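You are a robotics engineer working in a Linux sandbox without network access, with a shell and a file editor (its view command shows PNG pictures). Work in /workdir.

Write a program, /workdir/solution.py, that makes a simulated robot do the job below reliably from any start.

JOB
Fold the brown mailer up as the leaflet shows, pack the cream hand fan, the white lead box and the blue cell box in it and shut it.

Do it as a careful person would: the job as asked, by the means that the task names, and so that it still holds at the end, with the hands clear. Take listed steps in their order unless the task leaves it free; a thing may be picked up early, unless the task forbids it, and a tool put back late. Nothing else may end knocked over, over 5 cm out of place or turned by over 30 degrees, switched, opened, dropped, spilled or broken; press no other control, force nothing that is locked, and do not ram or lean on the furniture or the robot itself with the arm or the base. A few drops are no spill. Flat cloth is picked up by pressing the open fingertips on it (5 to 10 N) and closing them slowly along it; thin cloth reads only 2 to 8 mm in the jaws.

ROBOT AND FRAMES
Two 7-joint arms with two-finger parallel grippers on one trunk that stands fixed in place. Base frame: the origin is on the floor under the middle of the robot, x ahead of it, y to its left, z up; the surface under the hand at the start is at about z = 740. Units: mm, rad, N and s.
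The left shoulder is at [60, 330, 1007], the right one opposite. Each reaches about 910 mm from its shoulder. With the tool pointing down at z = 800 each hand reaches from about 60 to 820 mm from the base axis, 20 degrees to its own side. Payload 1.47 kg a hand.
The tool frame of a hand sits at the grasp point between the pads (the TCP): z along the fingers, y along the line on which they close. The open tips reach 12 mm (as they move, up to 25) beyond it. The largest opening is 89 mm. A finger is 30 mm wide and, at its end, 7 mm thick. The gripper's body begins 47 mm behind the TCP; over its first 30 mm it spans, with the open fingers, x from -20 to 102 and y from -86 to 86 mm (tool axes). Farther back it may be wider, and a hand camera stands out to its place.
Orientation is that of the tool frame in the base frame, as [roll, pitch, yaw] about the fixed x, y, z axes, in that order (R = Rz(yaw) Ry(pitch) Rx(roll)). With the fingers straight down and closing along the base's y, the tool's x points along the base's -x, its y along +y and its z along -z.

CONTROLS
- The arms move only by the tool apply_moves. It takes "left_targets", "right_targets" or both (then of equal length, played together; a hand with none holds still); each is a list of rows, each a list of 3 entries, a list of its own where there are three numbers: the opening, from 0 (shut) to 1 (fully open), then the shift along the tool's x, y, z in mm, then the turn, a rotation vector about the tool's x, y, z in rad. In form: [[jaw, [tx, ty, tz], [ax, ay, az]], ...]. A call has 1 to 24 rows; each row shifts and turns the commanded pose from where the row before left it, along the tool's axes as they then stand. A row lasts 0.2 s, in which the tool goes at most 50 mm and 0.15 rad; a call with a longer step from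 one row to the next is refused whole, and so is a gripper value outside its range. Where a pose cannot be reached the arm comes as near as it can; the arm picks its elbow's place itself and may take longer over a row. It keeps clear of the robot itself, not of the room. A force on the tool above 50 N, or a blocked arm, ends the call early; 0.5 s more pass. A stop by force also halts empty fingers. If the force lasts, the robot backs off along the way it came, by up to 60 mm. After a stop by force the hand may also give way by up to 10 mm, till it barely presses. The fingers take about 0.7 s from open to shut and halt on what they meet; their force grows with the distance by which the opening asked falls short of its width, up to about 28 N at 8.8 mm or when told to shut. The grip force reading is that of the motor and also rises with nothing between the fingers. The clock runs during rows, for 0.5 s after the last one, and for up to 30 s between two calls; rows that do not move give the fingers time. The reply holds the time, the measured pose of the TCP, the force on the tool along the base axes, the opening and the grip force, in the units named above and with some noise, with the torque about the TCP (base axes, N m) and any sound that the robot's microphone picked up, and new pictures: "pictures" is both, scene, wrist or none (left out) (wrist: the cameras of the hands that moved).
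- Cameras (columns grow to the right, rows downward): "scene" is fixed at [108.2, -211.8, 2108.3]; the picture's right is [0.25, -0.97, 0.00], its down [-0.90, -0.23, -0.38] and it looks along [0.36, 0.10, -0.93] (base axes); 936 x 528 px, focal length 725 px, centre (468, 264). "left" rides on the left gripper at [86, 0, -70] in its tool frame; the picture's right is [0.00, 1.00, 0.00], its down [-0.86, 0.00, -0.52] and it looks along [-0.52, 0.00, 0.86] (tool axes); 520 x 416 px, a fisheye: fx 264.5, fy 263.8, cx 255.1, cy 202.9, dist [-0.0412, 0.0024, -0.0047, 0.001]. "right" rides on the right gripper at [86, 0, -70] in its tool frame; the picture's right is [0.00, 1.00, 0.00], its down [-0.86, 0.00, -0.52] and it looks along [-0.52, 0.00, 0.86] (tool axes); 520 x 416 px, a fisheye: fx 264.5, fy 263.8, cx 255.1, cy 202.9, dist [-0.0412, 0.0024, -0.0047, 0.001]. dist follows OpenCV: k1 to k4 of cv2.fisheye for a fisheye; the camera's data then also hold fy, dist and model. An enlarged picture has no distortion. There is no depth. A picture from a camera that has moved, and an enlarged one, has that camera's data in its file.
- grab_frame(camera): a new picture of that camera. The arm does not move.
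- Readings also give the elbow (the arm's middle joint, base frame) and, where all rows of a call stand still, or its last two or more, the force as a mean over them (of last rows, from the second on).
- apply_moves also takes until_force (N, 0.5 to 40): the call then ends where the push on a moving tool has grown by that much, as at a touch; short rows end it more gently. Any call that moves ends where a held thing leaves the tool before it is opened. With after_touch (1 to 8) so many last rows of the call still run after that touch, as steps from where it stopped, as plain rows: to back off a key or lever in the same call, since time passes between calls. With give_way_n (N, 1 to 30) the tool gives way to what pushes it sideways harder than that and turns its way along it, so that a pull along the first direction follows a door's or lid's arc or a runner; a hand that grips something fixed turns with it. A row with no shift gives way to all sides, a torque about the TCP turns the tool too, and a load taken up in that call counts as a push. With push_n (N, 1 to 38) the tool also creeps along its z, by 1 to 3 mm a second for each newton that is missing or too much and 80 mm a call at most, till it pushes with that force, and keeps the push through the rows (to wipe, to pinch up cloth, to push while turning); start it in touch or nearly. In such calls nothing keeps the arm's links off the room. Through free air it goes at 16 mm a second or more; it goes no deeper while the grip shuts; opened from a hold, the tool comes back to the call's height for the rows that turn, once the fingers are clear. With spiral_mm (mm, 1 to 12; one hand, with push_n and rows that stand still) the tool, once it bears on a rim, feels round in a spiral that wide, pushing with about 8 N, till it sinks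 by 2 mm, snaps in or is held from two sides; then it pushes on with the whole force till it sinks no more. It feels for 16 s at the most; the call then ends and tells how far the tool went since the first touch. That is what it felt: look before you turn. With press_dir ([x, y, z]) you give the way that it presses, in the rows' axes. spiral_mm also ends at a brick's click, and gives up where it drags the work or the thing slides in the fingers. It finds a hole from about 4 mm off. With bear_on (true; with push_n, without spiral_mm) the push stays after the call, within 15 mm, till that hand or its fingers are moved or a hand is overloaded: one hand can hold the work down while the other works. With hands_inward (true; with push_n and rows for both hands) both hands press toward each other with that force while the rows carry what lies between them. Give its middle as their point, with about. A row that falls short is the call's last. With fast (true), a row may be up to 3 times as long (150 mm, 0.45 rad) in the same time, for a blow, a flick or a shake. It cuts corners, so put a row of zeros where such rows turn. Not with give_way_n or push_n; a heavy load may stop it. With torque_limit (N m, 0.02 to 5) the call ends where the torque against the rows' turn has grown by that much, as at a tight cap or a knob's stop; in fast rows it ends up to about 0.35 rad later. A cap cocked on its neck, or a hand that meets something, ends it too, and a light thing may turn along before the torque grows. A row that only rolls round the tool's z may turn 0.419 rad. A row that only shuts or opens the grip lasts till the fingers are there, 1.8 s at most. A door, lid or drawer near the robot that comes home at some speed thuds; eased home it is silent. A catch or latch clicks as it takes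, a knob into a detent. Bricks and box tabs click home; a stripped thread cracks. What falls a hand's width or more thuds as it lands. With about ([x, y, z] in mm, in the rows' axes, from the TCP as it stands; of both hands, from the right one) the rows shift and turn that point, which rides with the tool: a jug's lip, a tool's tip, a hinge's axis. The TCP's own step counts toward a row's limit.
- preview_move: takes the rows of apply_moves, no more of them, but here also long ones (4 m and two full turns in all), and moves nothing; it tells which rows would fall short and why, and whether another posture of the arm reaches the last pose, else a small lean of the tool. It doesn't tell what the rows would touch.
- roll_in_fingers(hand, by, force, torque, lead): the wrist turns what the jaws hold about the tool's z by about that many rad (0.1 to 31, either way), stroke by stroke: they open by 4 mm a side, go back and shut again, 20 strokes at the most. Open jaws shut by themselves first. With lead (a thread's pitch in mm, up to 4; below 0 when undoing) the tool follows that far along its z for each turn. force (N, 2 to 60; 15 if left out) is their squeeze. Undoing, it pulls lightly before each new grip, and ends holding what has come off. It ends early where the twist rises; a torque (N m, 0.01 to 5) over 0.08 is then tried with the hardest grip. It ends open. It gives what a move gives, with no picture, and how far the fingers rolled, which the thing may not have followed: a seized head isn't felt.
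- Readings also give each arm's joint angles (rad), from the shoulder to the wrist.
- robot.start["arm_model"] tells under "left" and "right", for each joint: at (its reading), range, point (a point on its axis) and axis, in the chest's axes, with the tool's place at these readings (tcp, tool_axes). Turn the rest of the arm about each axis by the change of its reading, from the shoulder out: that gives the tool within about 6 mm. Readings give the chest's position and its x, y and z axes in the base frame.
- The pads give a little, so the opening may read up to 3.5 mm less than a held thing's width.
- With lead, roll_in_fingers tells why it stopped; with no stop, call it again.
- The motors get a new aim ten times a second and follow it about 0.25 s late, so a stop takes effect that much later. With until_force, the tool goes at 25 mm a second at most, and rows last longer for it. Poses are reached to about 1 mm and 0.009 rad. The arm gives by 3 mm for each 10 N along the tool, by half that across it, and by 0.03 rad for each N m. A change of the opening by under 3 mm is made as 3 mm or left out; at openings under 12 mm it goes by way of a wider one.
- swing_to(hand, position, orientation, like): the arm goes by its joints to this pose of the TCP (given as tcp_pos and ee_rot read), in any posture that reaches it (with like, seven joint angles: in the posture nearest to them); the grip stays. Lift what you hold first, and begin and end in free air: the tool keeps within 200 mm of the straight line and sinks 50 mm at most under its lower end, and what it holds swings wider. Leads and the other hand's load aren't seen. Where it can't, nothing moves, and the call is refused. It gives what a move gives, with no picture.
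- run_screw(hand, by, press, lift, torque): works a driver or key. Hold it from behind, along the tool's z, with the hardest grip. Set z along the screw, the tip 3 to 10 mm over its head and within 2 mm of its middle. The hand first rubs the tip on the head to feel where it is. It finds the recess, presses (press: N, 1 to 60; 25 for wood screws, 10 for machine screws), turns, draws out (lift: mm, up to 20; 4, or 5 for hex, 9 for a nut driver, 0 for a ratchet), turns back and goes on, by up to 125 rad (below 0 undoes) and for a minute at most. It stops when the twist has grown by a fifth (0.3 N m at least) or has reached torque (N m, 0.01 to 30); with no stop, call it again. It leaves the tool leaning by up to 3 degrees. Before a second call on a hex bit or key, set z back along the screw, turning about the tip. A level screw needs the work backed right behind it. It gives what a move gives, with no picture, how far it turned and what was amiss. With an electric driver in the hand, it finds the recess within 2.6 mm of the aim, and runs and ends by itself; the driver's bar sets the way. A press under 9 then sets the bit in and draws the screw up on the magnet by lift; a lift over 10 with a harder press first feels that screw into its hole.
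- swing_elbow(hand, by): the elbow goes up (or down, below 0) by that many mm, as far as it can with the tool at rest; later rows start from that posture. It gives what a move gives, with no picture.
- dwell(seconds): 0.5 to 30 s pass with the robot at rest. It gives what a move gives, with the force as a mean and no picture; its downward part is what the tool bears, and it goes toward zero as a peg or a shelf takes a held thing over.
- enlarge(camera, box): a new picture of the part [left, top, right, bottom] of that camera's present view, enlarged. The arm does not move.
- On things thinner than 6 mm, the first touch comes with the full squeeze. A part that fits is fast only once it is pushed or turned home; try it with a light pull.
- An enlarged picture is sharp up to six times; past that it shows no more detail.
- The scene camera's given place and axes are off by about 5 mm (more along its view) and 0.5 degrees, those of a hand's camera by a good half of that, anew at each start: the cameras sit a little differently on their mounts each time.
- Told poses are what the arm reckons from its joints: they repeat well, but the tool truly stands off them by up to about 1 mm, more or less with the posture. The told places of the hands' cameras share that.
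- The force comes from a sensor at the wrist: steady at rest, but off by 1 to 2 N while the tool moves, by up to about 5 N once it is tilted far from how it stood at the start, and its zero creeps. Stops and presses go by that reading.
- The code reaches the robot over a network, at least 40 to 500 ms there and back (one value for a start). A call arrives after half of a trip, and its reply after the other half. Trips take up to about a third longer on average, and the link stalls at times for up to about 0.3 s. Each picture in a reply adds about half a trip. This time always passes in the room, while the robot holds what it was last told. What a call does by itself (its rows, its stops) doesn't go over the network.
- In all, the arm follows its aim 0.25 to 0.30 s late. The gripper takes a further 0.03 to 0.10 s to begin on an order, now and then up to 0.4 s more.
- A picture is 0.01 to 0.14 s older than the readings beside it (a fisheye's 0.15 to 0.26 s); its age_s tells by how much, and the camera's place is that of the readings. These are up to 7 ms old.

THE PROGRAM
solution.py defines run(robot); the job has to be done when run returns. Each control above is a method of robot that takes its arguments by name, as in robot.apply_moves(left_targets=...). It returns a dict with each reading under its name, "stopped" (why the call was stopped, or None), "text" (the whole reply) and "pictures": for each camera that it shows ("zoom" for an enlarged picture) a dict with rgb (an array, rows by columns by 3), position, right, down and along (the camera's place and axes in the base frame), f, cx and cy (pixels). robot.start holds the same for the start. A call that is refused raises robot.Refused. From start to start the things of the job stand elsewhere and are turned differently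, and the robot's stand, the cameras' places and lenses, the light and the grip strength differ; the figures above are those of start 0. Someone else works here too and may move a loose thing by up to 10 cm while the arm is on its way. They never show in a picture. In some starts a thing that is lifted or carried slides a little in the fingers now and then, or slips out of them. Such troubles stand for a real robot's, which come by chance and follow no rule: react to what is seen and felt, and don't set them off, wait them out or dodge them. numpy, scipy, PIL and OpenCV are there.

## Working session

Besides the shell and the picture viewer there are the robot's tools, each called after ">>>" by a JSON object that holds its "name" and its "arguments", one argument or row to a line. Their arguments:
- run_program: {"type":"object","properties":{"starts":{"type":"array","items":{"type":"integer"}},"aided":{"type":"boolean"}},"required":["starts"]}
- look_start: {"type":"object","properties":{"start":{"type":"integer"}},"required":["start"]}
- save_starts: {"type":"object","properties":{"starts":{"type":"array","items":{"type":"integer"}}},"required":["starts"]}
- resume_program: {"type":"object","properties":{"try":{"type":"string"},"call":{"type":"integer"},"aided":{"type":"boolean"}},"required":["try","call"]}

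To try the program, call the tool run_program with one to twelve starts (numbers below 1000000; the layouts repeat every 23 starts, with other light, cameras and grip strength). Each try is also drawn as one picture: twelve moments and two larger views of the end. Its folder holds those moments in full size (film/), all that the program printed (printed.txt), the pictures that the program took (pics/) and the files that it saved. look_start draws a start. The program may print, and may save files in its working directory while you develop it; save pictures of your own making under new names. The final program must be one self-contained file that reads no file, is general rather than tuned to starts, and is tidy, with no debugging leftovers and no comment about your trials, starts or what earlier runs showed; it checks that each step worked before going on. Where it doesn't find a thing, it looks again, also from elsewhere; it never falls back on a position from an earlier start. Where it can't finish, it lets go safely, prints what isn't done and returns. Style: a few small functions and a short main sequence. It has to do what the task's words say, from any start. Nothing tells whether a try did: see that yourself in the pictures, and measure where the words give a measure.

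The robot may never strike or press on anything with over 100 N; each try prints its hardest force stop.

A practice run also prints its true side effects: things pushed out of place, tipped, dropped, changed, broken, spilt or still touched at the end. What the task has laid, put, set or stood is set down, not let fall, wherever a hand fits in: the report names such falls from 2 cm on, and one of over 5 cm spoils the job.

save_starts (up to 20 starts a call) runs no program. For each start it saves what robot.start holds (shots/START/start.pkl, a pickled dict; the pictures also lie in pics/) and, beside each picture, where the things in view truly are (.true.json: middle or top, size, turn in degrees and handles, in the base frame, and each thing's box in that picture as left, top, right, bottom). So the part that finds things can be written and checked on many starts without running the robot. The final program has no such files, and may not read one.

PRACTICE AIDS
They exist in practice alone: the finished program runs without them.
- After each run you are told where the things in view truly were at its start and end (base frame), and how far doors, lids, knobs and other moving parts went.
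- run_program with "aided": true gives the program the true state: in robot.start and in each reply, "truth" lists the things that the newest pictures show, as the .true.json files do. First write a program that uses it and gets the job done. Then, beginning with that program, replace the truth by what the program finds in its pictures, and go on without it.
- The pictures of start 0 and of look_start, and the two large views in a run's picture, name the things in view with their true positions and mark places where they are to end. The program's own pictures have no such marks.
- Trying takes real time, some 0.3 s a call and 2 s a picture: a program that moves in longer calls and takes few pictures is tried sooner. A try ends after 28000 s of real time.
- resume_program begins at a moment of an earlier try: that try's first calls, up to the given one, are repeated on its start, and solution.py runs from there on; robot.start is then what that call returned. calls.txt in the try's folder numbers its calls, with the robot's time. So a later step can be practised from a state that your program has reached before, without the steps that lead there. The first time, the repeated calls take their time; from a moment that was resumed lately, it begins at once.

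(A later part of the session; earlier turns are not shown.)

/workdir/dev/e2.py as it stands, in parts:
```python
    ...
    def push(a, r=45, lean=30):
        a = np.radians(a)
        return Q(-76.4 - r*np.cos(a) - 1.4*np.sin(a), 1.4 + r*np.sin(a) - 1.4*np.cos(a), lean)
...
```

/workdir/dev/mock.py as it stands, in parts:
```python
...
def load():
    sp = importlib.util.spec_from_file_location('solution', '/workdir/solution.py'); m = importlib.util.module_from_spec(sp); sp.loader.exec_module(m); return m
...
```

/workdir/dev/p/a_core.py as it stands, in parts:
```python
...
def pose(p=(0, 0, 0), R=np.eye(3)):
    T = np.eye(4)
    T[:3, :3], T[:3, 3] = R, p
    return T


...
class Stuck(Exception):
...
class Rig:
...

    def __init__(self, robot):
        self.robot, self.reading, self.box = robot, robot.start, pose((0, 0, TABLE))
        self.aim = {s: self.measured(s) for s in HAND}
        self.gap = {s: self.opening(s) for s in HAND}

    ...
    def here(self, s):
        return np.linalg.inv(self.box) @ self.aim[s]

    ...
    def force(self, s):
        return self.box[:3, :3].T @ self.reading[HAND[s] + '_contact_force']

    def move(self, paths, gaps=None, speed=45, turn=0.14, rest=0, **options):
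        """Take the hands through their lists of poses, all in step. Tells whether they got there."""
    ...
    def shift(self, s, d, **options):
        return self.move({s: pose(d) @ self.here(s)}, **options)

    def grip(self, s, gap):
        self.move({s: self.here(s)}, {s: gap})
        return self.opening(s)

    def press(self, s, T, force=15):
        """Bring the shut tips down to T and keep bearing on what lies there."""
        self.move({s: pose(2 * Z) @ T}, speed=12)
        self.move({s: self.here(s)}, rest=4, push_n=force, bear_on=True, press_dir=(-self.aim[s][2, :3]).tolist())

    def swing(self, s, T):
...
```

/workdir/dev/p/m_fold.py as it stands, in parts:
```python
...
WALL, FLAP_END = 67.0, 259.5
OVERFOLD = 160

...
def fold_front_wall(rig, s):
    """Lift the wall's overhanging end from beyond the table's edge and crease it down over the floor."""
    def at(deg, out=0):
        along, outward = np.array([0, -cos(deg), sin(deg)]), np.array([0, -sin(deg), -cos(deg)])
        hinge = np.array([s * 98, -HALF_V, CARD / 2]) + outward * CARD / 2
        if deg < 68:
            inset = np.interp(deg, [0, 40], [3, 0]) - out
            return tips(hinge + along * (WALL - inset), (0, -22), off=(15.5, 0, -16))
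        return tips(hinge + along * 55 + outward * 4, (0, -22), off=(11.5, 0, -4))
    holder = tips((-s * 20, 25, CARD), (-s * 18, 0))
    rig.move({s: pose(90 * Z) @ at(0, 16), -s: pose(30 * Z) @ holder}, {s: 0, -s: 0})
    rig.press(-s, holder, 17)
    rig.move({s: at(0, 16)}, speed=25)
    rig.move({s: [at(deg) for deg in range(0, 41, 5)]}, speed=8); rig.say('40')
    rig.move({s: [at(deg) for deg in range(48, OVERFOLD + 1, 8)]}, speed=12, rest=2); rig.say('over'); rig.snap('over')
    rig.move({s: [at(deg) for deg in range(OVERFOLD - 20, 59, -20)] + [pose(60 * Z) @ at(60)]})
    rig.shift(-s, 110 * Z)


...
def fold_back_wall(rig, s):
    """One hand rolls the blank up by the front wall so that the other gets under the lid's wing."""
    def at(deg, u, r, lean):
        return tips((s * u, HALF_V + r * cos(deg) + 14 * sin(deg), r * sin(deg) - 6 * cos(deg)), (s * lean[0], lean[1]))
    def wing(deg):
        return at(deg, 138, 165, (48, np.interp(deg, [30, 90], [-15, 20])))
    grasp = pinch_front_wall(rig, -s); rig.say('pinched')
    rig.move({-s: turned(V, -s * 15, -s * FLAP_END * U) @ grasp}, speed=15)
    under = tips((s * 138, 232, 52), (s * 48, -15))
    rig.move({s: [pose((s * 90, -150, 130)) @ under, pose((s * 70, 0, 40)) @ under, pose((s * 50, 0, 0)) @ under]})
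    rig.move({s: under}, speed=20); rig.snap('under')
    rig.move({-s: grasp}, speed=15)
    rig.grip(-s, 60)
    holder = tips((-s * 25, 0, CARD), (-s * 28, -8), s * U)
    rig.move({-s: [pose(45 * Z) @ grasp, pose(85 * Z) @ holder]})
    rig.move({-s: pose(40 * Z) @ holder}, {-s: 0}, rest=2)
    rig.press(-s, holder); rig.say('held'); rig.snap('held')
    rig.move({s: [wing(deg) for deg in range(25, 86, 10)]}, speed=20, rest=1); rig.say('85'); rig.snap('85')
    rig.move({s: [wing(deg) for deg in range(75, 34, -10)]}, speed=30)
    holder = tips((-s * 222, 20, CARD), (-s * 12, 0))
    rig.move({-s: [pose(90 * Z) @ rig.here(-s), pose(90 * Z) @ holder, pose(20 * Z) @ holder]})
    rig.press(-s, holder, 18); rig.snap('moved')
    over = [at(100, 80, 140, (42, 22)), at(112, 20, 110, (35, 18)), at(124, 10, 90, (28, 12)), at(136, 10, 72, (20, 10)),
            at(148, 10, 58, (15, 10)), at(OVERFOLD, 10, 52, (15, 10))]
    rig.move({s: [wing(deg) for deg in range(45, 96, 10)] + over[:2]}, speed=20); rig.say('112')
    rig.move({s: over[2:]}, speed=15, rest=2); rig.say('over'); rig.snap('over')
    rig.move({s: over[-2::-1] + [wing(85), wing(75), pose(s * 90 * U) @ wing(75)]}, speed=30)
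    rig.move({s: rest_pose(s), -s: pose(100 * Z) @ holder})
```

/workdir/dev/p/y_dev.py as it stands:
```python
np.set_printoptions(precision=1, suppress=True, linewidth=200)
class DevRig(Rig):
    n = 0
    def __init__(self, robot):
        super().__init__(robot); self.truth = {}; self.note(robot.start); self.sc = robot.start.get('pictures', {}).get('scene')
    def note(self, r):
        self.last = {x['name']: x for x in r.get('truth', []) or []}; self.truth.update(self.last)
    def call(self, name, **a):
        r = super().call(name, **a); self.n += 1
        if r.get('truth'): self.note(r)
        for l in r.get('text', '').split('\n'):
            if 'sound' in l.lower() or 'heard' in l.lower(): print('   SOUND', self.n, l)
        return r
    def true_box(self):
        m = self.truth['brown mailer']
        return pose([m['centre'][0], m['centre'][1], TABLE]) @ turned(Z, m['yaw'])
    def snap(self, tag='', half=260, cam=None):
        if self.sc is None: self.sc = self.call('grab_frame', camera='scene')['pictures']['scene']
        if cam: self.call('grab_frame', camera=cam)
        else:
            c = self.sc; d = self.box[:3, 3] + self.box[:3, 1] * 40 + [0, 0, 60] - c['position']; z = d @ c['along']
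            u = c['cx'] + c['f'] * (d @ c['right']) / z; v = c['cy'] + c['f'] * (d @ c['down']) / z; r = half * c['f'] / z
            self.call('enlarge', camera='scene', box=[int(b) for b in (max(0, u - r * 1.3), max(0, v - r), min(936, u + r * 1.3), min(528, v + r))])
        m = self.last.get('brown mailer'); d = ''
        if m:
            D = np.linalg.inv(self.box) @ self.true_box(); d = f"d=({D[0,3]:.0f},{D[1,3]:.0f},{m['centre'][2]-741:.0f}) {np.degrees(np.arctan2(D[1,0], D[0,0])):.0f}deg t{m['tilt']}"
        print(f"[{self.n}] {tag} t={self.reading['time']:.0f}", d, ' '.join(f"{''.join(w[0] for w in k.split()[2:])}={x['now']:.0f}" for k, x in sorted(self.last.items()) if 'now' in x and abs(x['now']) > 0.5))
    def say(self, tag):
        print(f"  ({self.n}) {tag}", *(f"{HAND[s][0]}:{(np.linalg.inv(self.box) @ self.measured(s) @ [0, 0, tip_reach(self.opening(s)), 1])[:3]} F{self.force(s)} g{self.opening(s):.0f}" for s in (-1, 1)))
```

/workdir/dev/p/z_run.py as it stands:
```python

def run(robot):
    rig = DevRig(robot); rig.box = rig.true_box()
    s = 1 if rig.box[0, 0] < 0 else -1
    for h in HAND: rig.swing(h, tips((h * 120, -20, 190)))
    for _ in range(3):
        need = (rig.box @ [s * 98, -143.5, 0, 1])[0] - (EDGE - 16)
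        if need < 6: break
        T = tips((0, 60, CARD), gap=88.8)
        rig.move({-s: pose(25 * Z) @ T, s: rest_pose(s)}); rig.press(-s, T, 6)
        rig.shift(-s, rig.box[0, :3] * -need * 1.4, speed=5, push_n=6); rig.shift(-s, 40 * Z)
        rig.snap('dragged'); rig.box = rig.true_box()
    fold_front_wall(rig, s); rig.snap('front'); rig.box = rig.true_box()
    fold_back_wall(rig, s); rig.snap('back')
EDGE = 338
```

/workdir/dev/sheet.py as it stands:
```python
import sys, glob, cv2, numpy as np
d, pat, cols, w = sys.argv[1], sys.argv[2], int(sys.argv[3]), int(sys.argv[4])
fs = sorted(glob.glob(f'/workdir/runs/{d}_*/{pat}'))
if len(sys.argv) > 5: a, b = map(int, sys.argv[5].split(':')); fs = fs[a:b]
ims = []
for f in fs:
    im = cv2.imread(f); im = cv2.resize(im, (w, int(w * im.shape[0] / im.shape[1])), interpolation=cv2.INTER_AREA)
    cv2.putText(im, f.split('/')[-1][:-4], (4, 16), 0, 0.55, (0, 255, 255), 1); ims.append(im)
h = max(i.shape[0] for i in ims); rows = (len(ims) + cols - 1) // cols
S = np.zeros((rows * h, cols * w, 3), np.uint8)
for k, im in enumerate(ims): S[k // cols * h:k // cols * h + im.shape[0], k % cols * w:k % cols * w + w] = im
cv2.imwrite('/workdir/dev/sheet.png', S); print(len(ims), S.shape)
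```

>>> {"name": "run_program", "arguments": {
  "starts": [5],
  "aided": true
}}

```text
start 5: the program ran to its end; ended at 79 s after 45 calls; force stops 0; side effects: none; picture: runs/022_start5/film.png
truly, at the start (base frame, mm): brown mailer middle [514.0, 52.0, 741.0], turned -69.0 degrees; cream hand fan middle [646.0, 377.0, 761.0], turned -78.0 degrees; brown mailer inside top [518.0, 54.0, 743.0], turned -69.0 degrees; white lead box middle [451.0, -251.0, 750.0], turned 117.0 degrees; blue cell box middle [658.0, -346.0, 751.0], turned -169.0 degrees; brown mailer left wall top middle [445.0, 229.0, 741.0], turned to 0.0 degrees (shut 90.0, open 0.0); brown mailer left outer wall middle [458.0, 194.0, 741.0], turned to 0.0 degrees (shut 90.0, open 0.0); brown mailer left inner wall middle [432.0, 263.0, 741.0], turned to 0.0 degrees (shut 90.0, open 0.0); brown mailer left front ear middle [358.0, 152.0, 741.0], turned to -0.0 degrees (shut 90.0, open 0.0); brown mailer right front ear middle [467.0, -127.0, 741.0], turned to -0.0 degrees (shut 90.0, open 0.0); brown mailer left back ear middle [561.0, 232.0, 741.0], turned to 0.0 degrees (shut 90.0, open 0.0); brown mailer right wall top middle [583.0, -125.0, 741.0], turned to 0.0 degrees (shut 90.0, open 0.0); brown mailer right inner wall middle [596.0, -159.0, 741.0], turned to 0.0 degrees (shut 90.0, open 0.0); brown mailer right outer wall middle [569.0, -90.0, 741.0], turned to 0.0 degrees (shut 90.0, open 0.0); brown mailer front wall middle [411.0, 12.0, 741.0], turned to 0.0 degrees (shut 90.0, open 0.0); brown mailer back wall middle [617.0, 92.0, 741.0], turned to -0.0 degrees (shut 90.0, open 0.0)
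truly, at the end (base frame, mm): brown mailer middle [539.0, 64.0, 742.0], turned -80.0 degrees; cream hand fan middle [646.0, 377.0, 761.0], turned -78.0 degrees; brown mailer inside top [543.0, 65.0, 743.0], turned -80.0 degrees; white lead box middle [451.0, -251.0, 750.0], turned 117.0 degrees; blue cell box middle [658.0, -346.0, 751.0], turned -169.0 degrees; brown mailer right inner wall middle [578.0, -159.0, 742.0], turned to 0.1 degrees (shut 90.0, open 0.0); brown mailer right wall top middle [572.0, -123.0, 742.0], turned to -0.1 degrees (shut 90.0, open 0.0); brown mailer right outer wall middle [565.0, -86.0, 742.0], turned to 0.0 degrees (shut 90.0, open 0.0); brown mailer right front ear middle [478.0, -98.0, 772.0], turned to -4.2 degrees (shut 90.0, open 0.0); brown mailer right back ear middle [672.0, -65.0, 742.0], turned to 1.0 degrees (shut 90.0, open 0.0); brown mailer left front ear middle [438.0, 198.0, 775.0], turned to 14.7 degrees (shut 90.0, open 0.0); brown mailer right lid wing middle [780.0, -29.0, 742.0], turned to 1.2 degrees (shut 90.0, open 0.0); brown mailer front wall middle [454.0, 49.0, 774.0], turned to 73.2 degrees (shut 90.0, open 0.0); brown mailer left inner wall middle [501.0, 288.0, 742.0], turned to 0.3 degrees (shut 90.0, open 0.0); brown mailer back wall middle [648.0, 83.0, 741.0], turned to -0.0 degrees (shut 90.0, open 0.0); brown mailer left wall top middle [507.0, 251.0, 742.0], turned to 0.3 degrees (shut 90.0, open 0.0)
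truly, parts that move: brown mailer left wall top turns from 90 (shut) to 0 (open) degrees: 0 at the start, 0 to 0.3 on the way, 0.3 at the end; brown mailer left outer wall turns from 90 (shut) to 0 (open) degrees: 0 at the start, 0 to 0.2 on the way, -0 at the end; brown mailer left inner wall turns from 90 (shut) to 0 (open) degrees: 0 at the start, 0 to 0.3 on the way, 0.3 at the end; brown mailer left front ear turns from 90 (shut) to 0 (open) degrees: -0 at the start, -18.6 to 14.8 on the way, 14.7 at the end; brown mailer right front ear turns from 90 (shut) to 0 (open) degrees: -0 at the start, -18.6 to -0 on the way, -4.2 at the end; brown mailer left back ear turns from 90 (shut) to 0 (open) degrees: 0 at the start, 0 to 0 on the way, 0 at the end; brown mailer right wall top turns from 90 (shut) to 0 (open) degrees: 0 at the start, -0.2 to 1.7 on the way, -0.1 at the end; brown mailer right inner wall turns from 90 (shut) to 0 (open) degrees: 0 at the start, 0 to 1.5 on the way, 0.1 at the end
[8] dragged t=18 d=(-7,-18,0) 0deg t0 
  (13) 40 l:[ -99.8 -139.    21.5] F[-2.3 -6.4 -1.9] g0 r:[18.1 30.6  2.9] F[-1.   2.4 16.4] g0
  (14) over l:[-96.1 -35.8  23.1] F[-0.9 -5.8 13.9] g0 r:[19.  31.7  3.2] F[-1.1  5.3 16.5] g0
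[15] over t=31 d=(-2,11,0) -4deg t0 fw=144 lfe=-19 rfe=-19
[18] front t=34 d=(-1,11,0) -4deg t0 fw=73 lfe=-5 rfe=-5
  (21) pinched l:[ -87.1 -136.8   98.8] F[0.2 0.  0.2] g0 r:[ 60.1 -77.3  29.8] F[ 0.9 -0.3  2.7] g3
[25] under t=46 d=(10,-1,61) 0deg t16 bw=1 fw=85 rfe=-5 riw=2 row=4 rwt=2
  (31) held l:[-138.2  231.7   52.6] F[ 0.3 -0.7  0.6] g0 r:[24.5  1.   9.3] F[ 1.3 -3.9 14.7] g0
[32] held t=54 d=(3,35,0) -7deg t0 fw=73 llw=1 rbe=1 rfe=-4 rwt=1
  (33) 85 l:[-137.9  104.7  164.8] F[ 0.1 -1.   0.5] g0 r:[24.4  1.   9.3] F[ 1.3 -3.7 14.7] g0
[34] 85 t=58 d=(3,35,0) -7deg t0 fw=73 lfe=15 rbe=1 rfe=-4 riw=1 rwt=1
[39] moved t=66 d=(3,35,1) -7deg t0 llw=1 rbe=1 rfe=-4
  (40) 112 l:[-20.3  48.  104.4] F[ 0.1 -0.9  0.8] g0 r:[222.5  19.2   2.6] F[-1.1 -6.9 18.3] g0
  (41) over l:[-10.8  31.6  24.1] F[ 0.1 -0.3  0.1] g0 r:[222.5  19.3   2.6] F[-0.6 -6.7 18.3] g0
[42] over t=73 d=(4,36,1) -7deg t0 fw=73 lfe=15 rbe=1 rfe=-4
[45] back t=79 d=(3,35,1) -7deg t0 fw=73 lfe=15 rbe=1 rfe=-4 rlw=1
```

```bash
cd /workdir; python3 dev/sheet.py 022 'pics/*zoom*.png' 4 440
```

```text
9 (744, 1760, 3)
```

View /workdir/dev/sheet.png

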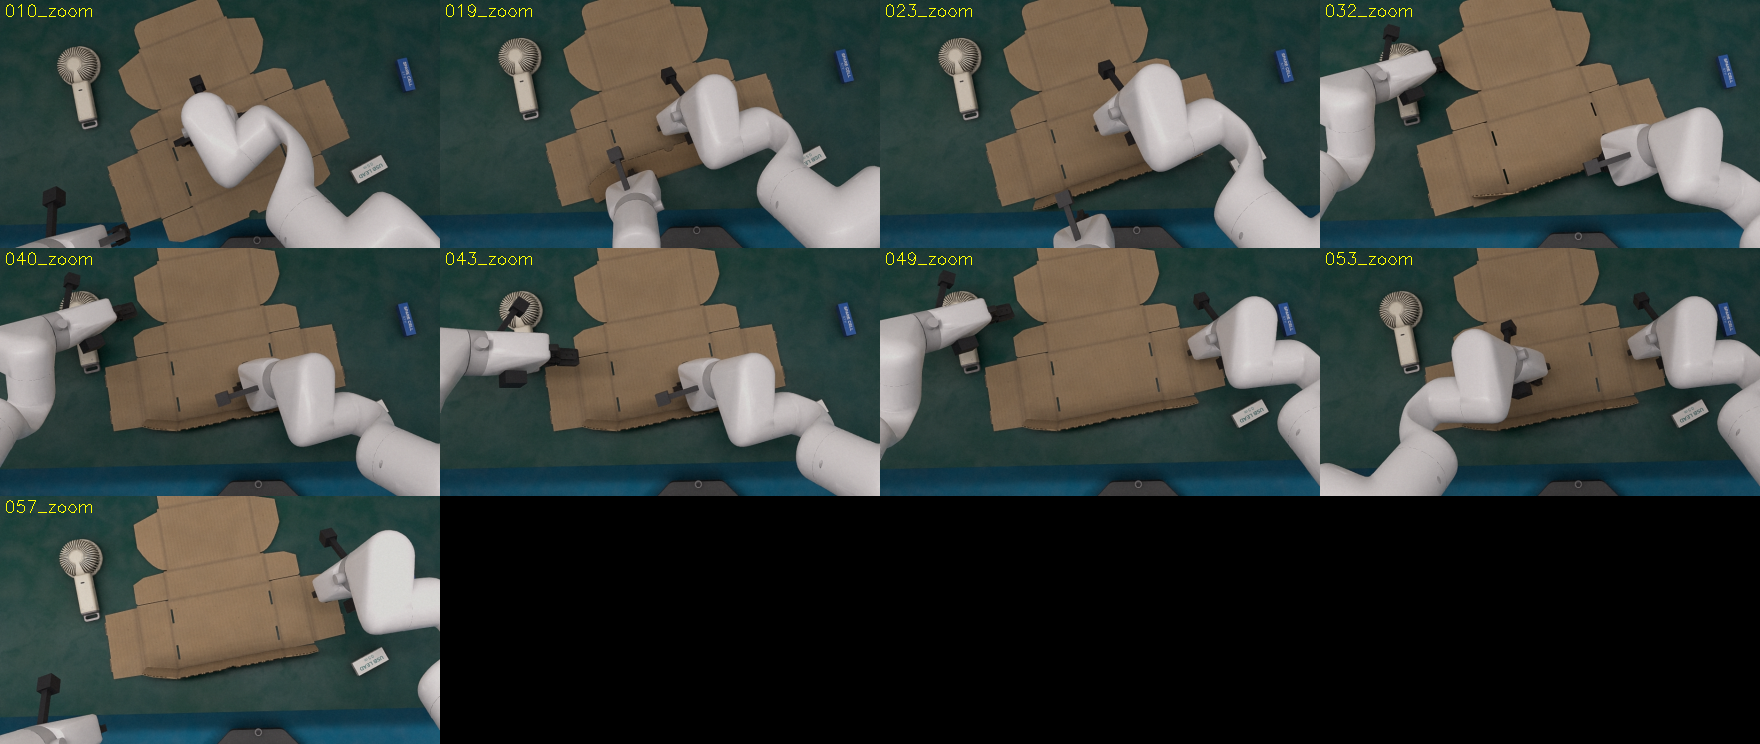

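```bash
cd /workdir; python3 - <<'E'
s=open('dev/p/y_dev.py').read()
s=s.replace("""    def __init__(self, robot):
        super().__init__(robot);""","""    def __init__(self, robot):
        robot = Tape(robot)
        super().__init__(robot);""")
s=s.replace("class DevRig(Rig):","""import pickle, zlib, os
REPLAY = None
class Tape:
    \"\"\"records replies; plays the first ones back when a try is resumed\"\"\"
    def __init__(s, robot):
        s.robot = robot; s.Refused = robot.Refused; s.log = [('start', s.pack(robot.start))]; s.old = []; s.start = robot.start
        if REPLAY and not globals().get('MOCK'):
            s.old = pickle.load(open(f'/workdir/runs/{REPLAY[0]}/tape.pkl', 'rb'))[:REPLAY[1] + 1]
            s.log = s.old[:1]; s.start = s.unpack(s.old[0][1])
    def pack(s, r): return None if globals().get('MOCK') else zlib.compress(pickle.dumps(dict(r)), 1)
    def unpack(s, b): return pickle.loads(zlib.decompress(b))
    def live(s): return len(s.log) >= len(s.old)
    def __getattr__(s, name):
        def f(**a):
            if not s.live():
                n, b = s.old[len(s.log)]; assert n == name, (len(s.log), n, name)
                s.log.append((n, b)); return s.unpack(b)
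            r = getattr(s.robot, name)(**a); s.log.append((name, s.pack(r))); return r
        return f
    def save(s):
        if not globals().get('MOCK'): pickle.dump(s.log, open('tape.pkl', 'wb'))
class DevRig(Rig):""")
s=s.replace("""        print(f"[{self.n}] {tag}""","""        if self.robot.live(): print(f"[{self.n}] {tag}""").replace("""        print(f"  ({self.n}) {tag}""","""        if self.robot.live(): print(f"  ({self.n}) {tag}""")
open('dev/p/y_dev.py','w').write(s)
s=open('dev/p/z_run.py').read()
s=s.replace("""def run(robot):
    rig = DevRig(robot); rig.box""","""def run(robot):
    rig = DevRig(robot)
    try: job(rig)
    finally: rig.robot.save()
def job(rig):
    rig.box""")
open('dev/p/z_run.py','w').write(s)
s=open('dev/p/a_core.py').read()
s=s.replace('''    def press(self, s, T, force=15):
        """Bring the shut tips down to T and keep bearing on what lies there."""
        self.move({s: pose(2 * Z) @ T}, speed=12)
        self.move({s: self.here(s)}, rest=4, push_n=force, bear_on=True, press_dir=(-self.aim[s][2, :3]).tolist())
''','''    def press(self, s, T, force=15, against=(0, 0, 0)):
        """Bring the tips down to T and keep bearing on what lies there, braced against a coming push."""
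        self.move({s: pose(2 * Z) @ T}, speed=12)
        bear = dict(push_n=force, bear_on=True, press_dir=(-self.aim[s][2, :3]).tolist())
        self.move({s: self.here(s)}, rest=4, **bear)
        self.shift(s, (self.force(s) - against) * [0.45, 0.45, 0], rest=2, **bear)
''')
open('dev/p/a_core.py','w').write(s)
s=open('dev/p/m_fold.py').read()
s=s.replace("rig.press(-s, holder, 17)","rig.press(-s, holder, 18, 2 * V); rig.say('press')")
s=s.replace("""    rig.move({-s: grasp}, speed=15)
    rig.grip(-s, 60)
""","""    rig.move({-s: grasp}, speed=15); rig.snap('lowered'); rig.say('')
    rig.grip(-s, 60); rig.snap('let go')
""").replace("""{-s: 0}, rest=2)
    rig.press(-s, holder); rig.say('held'); rig.snap('held')
""","""{-s: 0}, rest=2); rig.snap('above')
    for z in (25, 12): rig.move({-s: pose(z * Z) @ holder}, speed=8); rig.snap('above'); rig.say('')
    rig.press(-s, holder); rig.say('held'); rig.snap('held'); raise Stuck()
""").replace("OVERFOLD = 160","OVERFOLD = 152")
open('dev/p/m_fold.py','w').write(s)
E
dev/mk
```

```text
(no output)
```

>>> {"name": "run_program", "arguments": {
  "starts": [5],
  "aided": true
}}

```text
start 5: the program crashed; ended at 58 s after 42 calls; force stops 0; side effects: mailer is still touched; picture: runs/023_start5/film.png
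truly, at the start (base frame, mm): brown mailer middle [514.0, 52.0, 741.0], turned -69.0 degrees; cream hand fan middle [646.0, 377.0, 761.0], turned -78.0 degrees; brown mailer inside top [518.0, 54.0, 743.0], turned -69.0 degrees; white lead box middle [451.0, -251.0, 750.0], turned 117.0 degrees; blue cell box middle [658.0, -346.0, 751.0], turned -169.0 degrees; brown mailer left wall top middle [445.0, 229.0, 741.0], turned to 0.0 degrees (shut 90.0, open 0.0); brown mailer left outer wall middle [458.0, 194.0, 741.0], turned to 0.0 degrees (shut 90.0, open 0.0); brown mailer left inner wall middle [432.0, 263.0, 741.0], turned to 0.0 degrees (shut 90.0, open 0.0); brown mailer left front ear middle [358.0, 152.0, 741.0], turned to -0.0 degrees (shut 90.0, open 0.0); brown mailer right front ear middle [467.0, -127.0, 741.0], turned to -0.0 degrees (shut 90.0, open 0.0); brown mailer left back ear middle [561.0, 232.0, 741.0], turned to 0.0 degrees (shut 90.0, open 0.0); brown mailer right wall top middle [583.0, -125.0, 741.0], turned to 0.0 degrees (shut 90.0, open 0.0); brown mailer right inner wall middle [596.0, -159.0, 741.0], turned to 0.0 degrees (shut 90.0, open 0.0); brown mailer right outer wall middle [569.0, -90.0, 741.0], turned to 0.0 degrees (shut 90.0, open 0.0); brown mailer front wall middle [411.0, 12.0, 741.0], turned to 0.0 degrees (shut 90.0, open 0.0); brown mailer back wall middle [617.0, 92.0, 741.0], turned to -0.0 degrees (shut 90.0, open 0.0)
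truly, at the end (base frame, mm): brown mailer middle [531.0, 62.0, 741.0], turned -78.0 degrees; cream hand fan middle [646.0, 377.0, 761.0], turned -78.0 degrees; brown mailer inside top [535.0, 63.0, 743.0], turned -78.0 degrees; white lead box middle [451.0, -251.0, 750.0], turned 117.0 degrees; blue cell box middle [658.0, -346.0, 751.0], turned -169.0 degrees; brown mailer front wall middle [446.0, 45.0, 774.0], turned to 73.9 degrees (shut 90.0, open 0.0); brown mailer left back ear middle [608.0, 231.0, 742.0], turned to 0.1 degrees (shut 90.0, open 0.0); brown mailer left lid wing middle [721.0, 237.0, 742.0], turned to 0.7 degrees (shut 90.0, open 0.0); brown mailer right front ear middle [474.0, -102.0, 772.0], turned to -4.9 degrees (shut 90.0, open 0.0); brown mailer right outer wall middle [561.0, -87.0, 742.0], turned to 0.0 degrees (shut 90.0, open 0.0); brown mailer right wall top middle [569.0, -124.0, 742.0], turned to 1.0 degrees (shut 90.0, open 0.0); brown mailer back wall middle [639.0, 84.0, 742.0], turned to 0.0 degrees (shut 90.0, open 0.0); brown mailer left wall top middle [493.0, 248.0, 742.0], turned to 0.4 degrees (shut 90.0, open 0.0); brown mailer left outer wall middle [500.0, 212.0, 742.0], turned to 0.0 degrees (shut 90.0, open 0.0); brown mailer left inner wall middle [485.0, 284.0, 742.0], turned to 0.3 degrees (shut 90.0, open 0.0); brown mailer right back ear middle [668.0, -63.0, 742.0], turned to 1.2 degrees (shut 90.0, open 0.0)
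truly, parts that move: brown mailer left wall top turns from 90 (shut) to 0 (open) degrees: 0 at the start, 0 to 0.4 on the way, 0.4 at the end; brown mailer left outer wall turns from 90 (shut) to 0 (open) degrees: 0 at the start, 0 to 0.1 on the way, 0 at the end; brown mailer left inner wall turns from 90 (shut) to 0 (open) degrees: 0 at the start, 0 to 0.3 on the way, 0.3 at the end; brown mailer left front ear turns from 90 (shut) to 0 (open) degrees: -0 at the start, -20.7 to 16.1 on the way, 16.1 at the end; brown mailer right front ear turns from 90 (shut) to 0 (open) degrees: -0 at the start, -20.7 to -0 on the way, -4.9 at the end; brown mailer left back ear turns from 90 (shut) to 0 (open) degrees: 0 at the start, 0 to 0.1 on the way, 0.1 at the end; brown mailer right wall top turns from 90 (shut) to 0 (open) degrees: 0 at the start, 0 to 1.7 on the way, 1 at the end; brown mailer right inner wall turns from 90 (shut) to 0 (open) degrees: 0 at the start, 0 to 1.4 on the way, 1.2 at the end
[9] dragged t=17 d=(-6,-19,0) 0deg t0 
  (13) press l:[ -97.5 -165.7   69.6] F[ 0.1 -0.1  0.2] g0 r:[19.3 24.4  3. ] F[-0.5  1.6 15.3] g0
  (15) 40 l:[ -98.4 -140.2   21.7] F[-1.7 -4.8 -1.8] g0 r:[18.9 25.3  2.9] F[-1.4  1.7 17.6] g0
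  (16) over l:[-95.6 -42.7  27.2] F[-1.8 -7.9  9.6] g0 r:[19.7 25.6  3.1] F[-0.8  2.3 17.1] g0
[17] over t=31 d=(-1,4,0) -1deg t0 fw=145 lfe=-21 rfe=-21
[20] front t=34 d=(-0,2,0) -1deg t0 fw=74 lfe=-6 rfe=-6
  (23) pinched l:[ -94.5 -124.3   98.5] F[ 0.2 -0.2  0. ] g0 r:[ 61.3 -80.9  30.5] F[ 0.9 -0.8  2.9] g3
[27] under t=46 d=(11,-5,61) 0deg t16 bw=1 fw=86 rfe=-6 riw=1 row=3 rwt=2
[29] lowered t=47 d=(4,-4,19) -2deg t13 bw=2 fw=103 llw=6 rfe=-6 riw=1 row=1 rwt=1
  (29)  l:[-137.5  231.2   51.3] F[-1.8 -0.8 -0.3] g0 r:[ 62.7 -80.1  31.4] F[2.5 0.7 1.6] g3
[31] let go t=49 d=(8,-5,24) -2deg t10 bw=2 fw=75 llw=3 l=1 rfe=-5 riw=1 row=2 rwt=1
[34] above t=52 d=(2,35,1) -8deg t0 fw=74 llw=1 rbe=1 rfe=-5 rwt=1
[36] above t=53 d=(2,35,1) -8deg t0 fw=74 llw=1 rbe=1 rfe=-5 rwt=1
  (36)  l:[-135.9  230.9   51.7] F[ 0.1 -0.9  0.5] g0 r:[26.6 -4.8 15.4] F[-0.2  0.1  0.8] g0
[38] above t=54 d=(3,36,0) -8deg t0 fw=74 llw=1 rbe=1 rfe=-5 rwt=1
  (38)  l:[-136.   230.6   52. ] F[ 0.2 -0.8  0.5] g0 r:[26.6 -4.6  9.3] F[ 1.4 -5.4 15.6] g0
  (41) held l:[-136.3  230.7   51.9] F[ 0.4 -1.2  0.6] g0 r:[26.6 -4.5  9.4] F[-1.  -0.7 13.7] g0
[42] held t=58 d=(3,36,0) -8deg t0 fw=74 llw=1 rbe=1 rfe=-5 rwt=1
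Traceback (most recent call last):
  File "solution.py", line 250, in run
    try: job(rig)
         ~~~^^^^^
  File "solution.py", line 264, in job
    fold_back_wall(rig, s); rig.snap('back')
    ~~~~~~~~~~~~~~^^^^^^^^
  File "solution.py", line 184, in fold_back_wall
    rig.press(-s, holder); rig.say('held'); rig.snap('held'); raise Stuck()
                                                              ^^^^^^^^^^^^^
<run_path>.Stuck
```

```bash
cd /workdir; ls runs/023*; python3 dev/sheet.py 023 'pics/*zoom*.png' 3 600 3:9
```

```text
calls.txt
film
film.png
pics
printed.txt
solution.py
tape.pkl
6 (676, 1800, 3)
```

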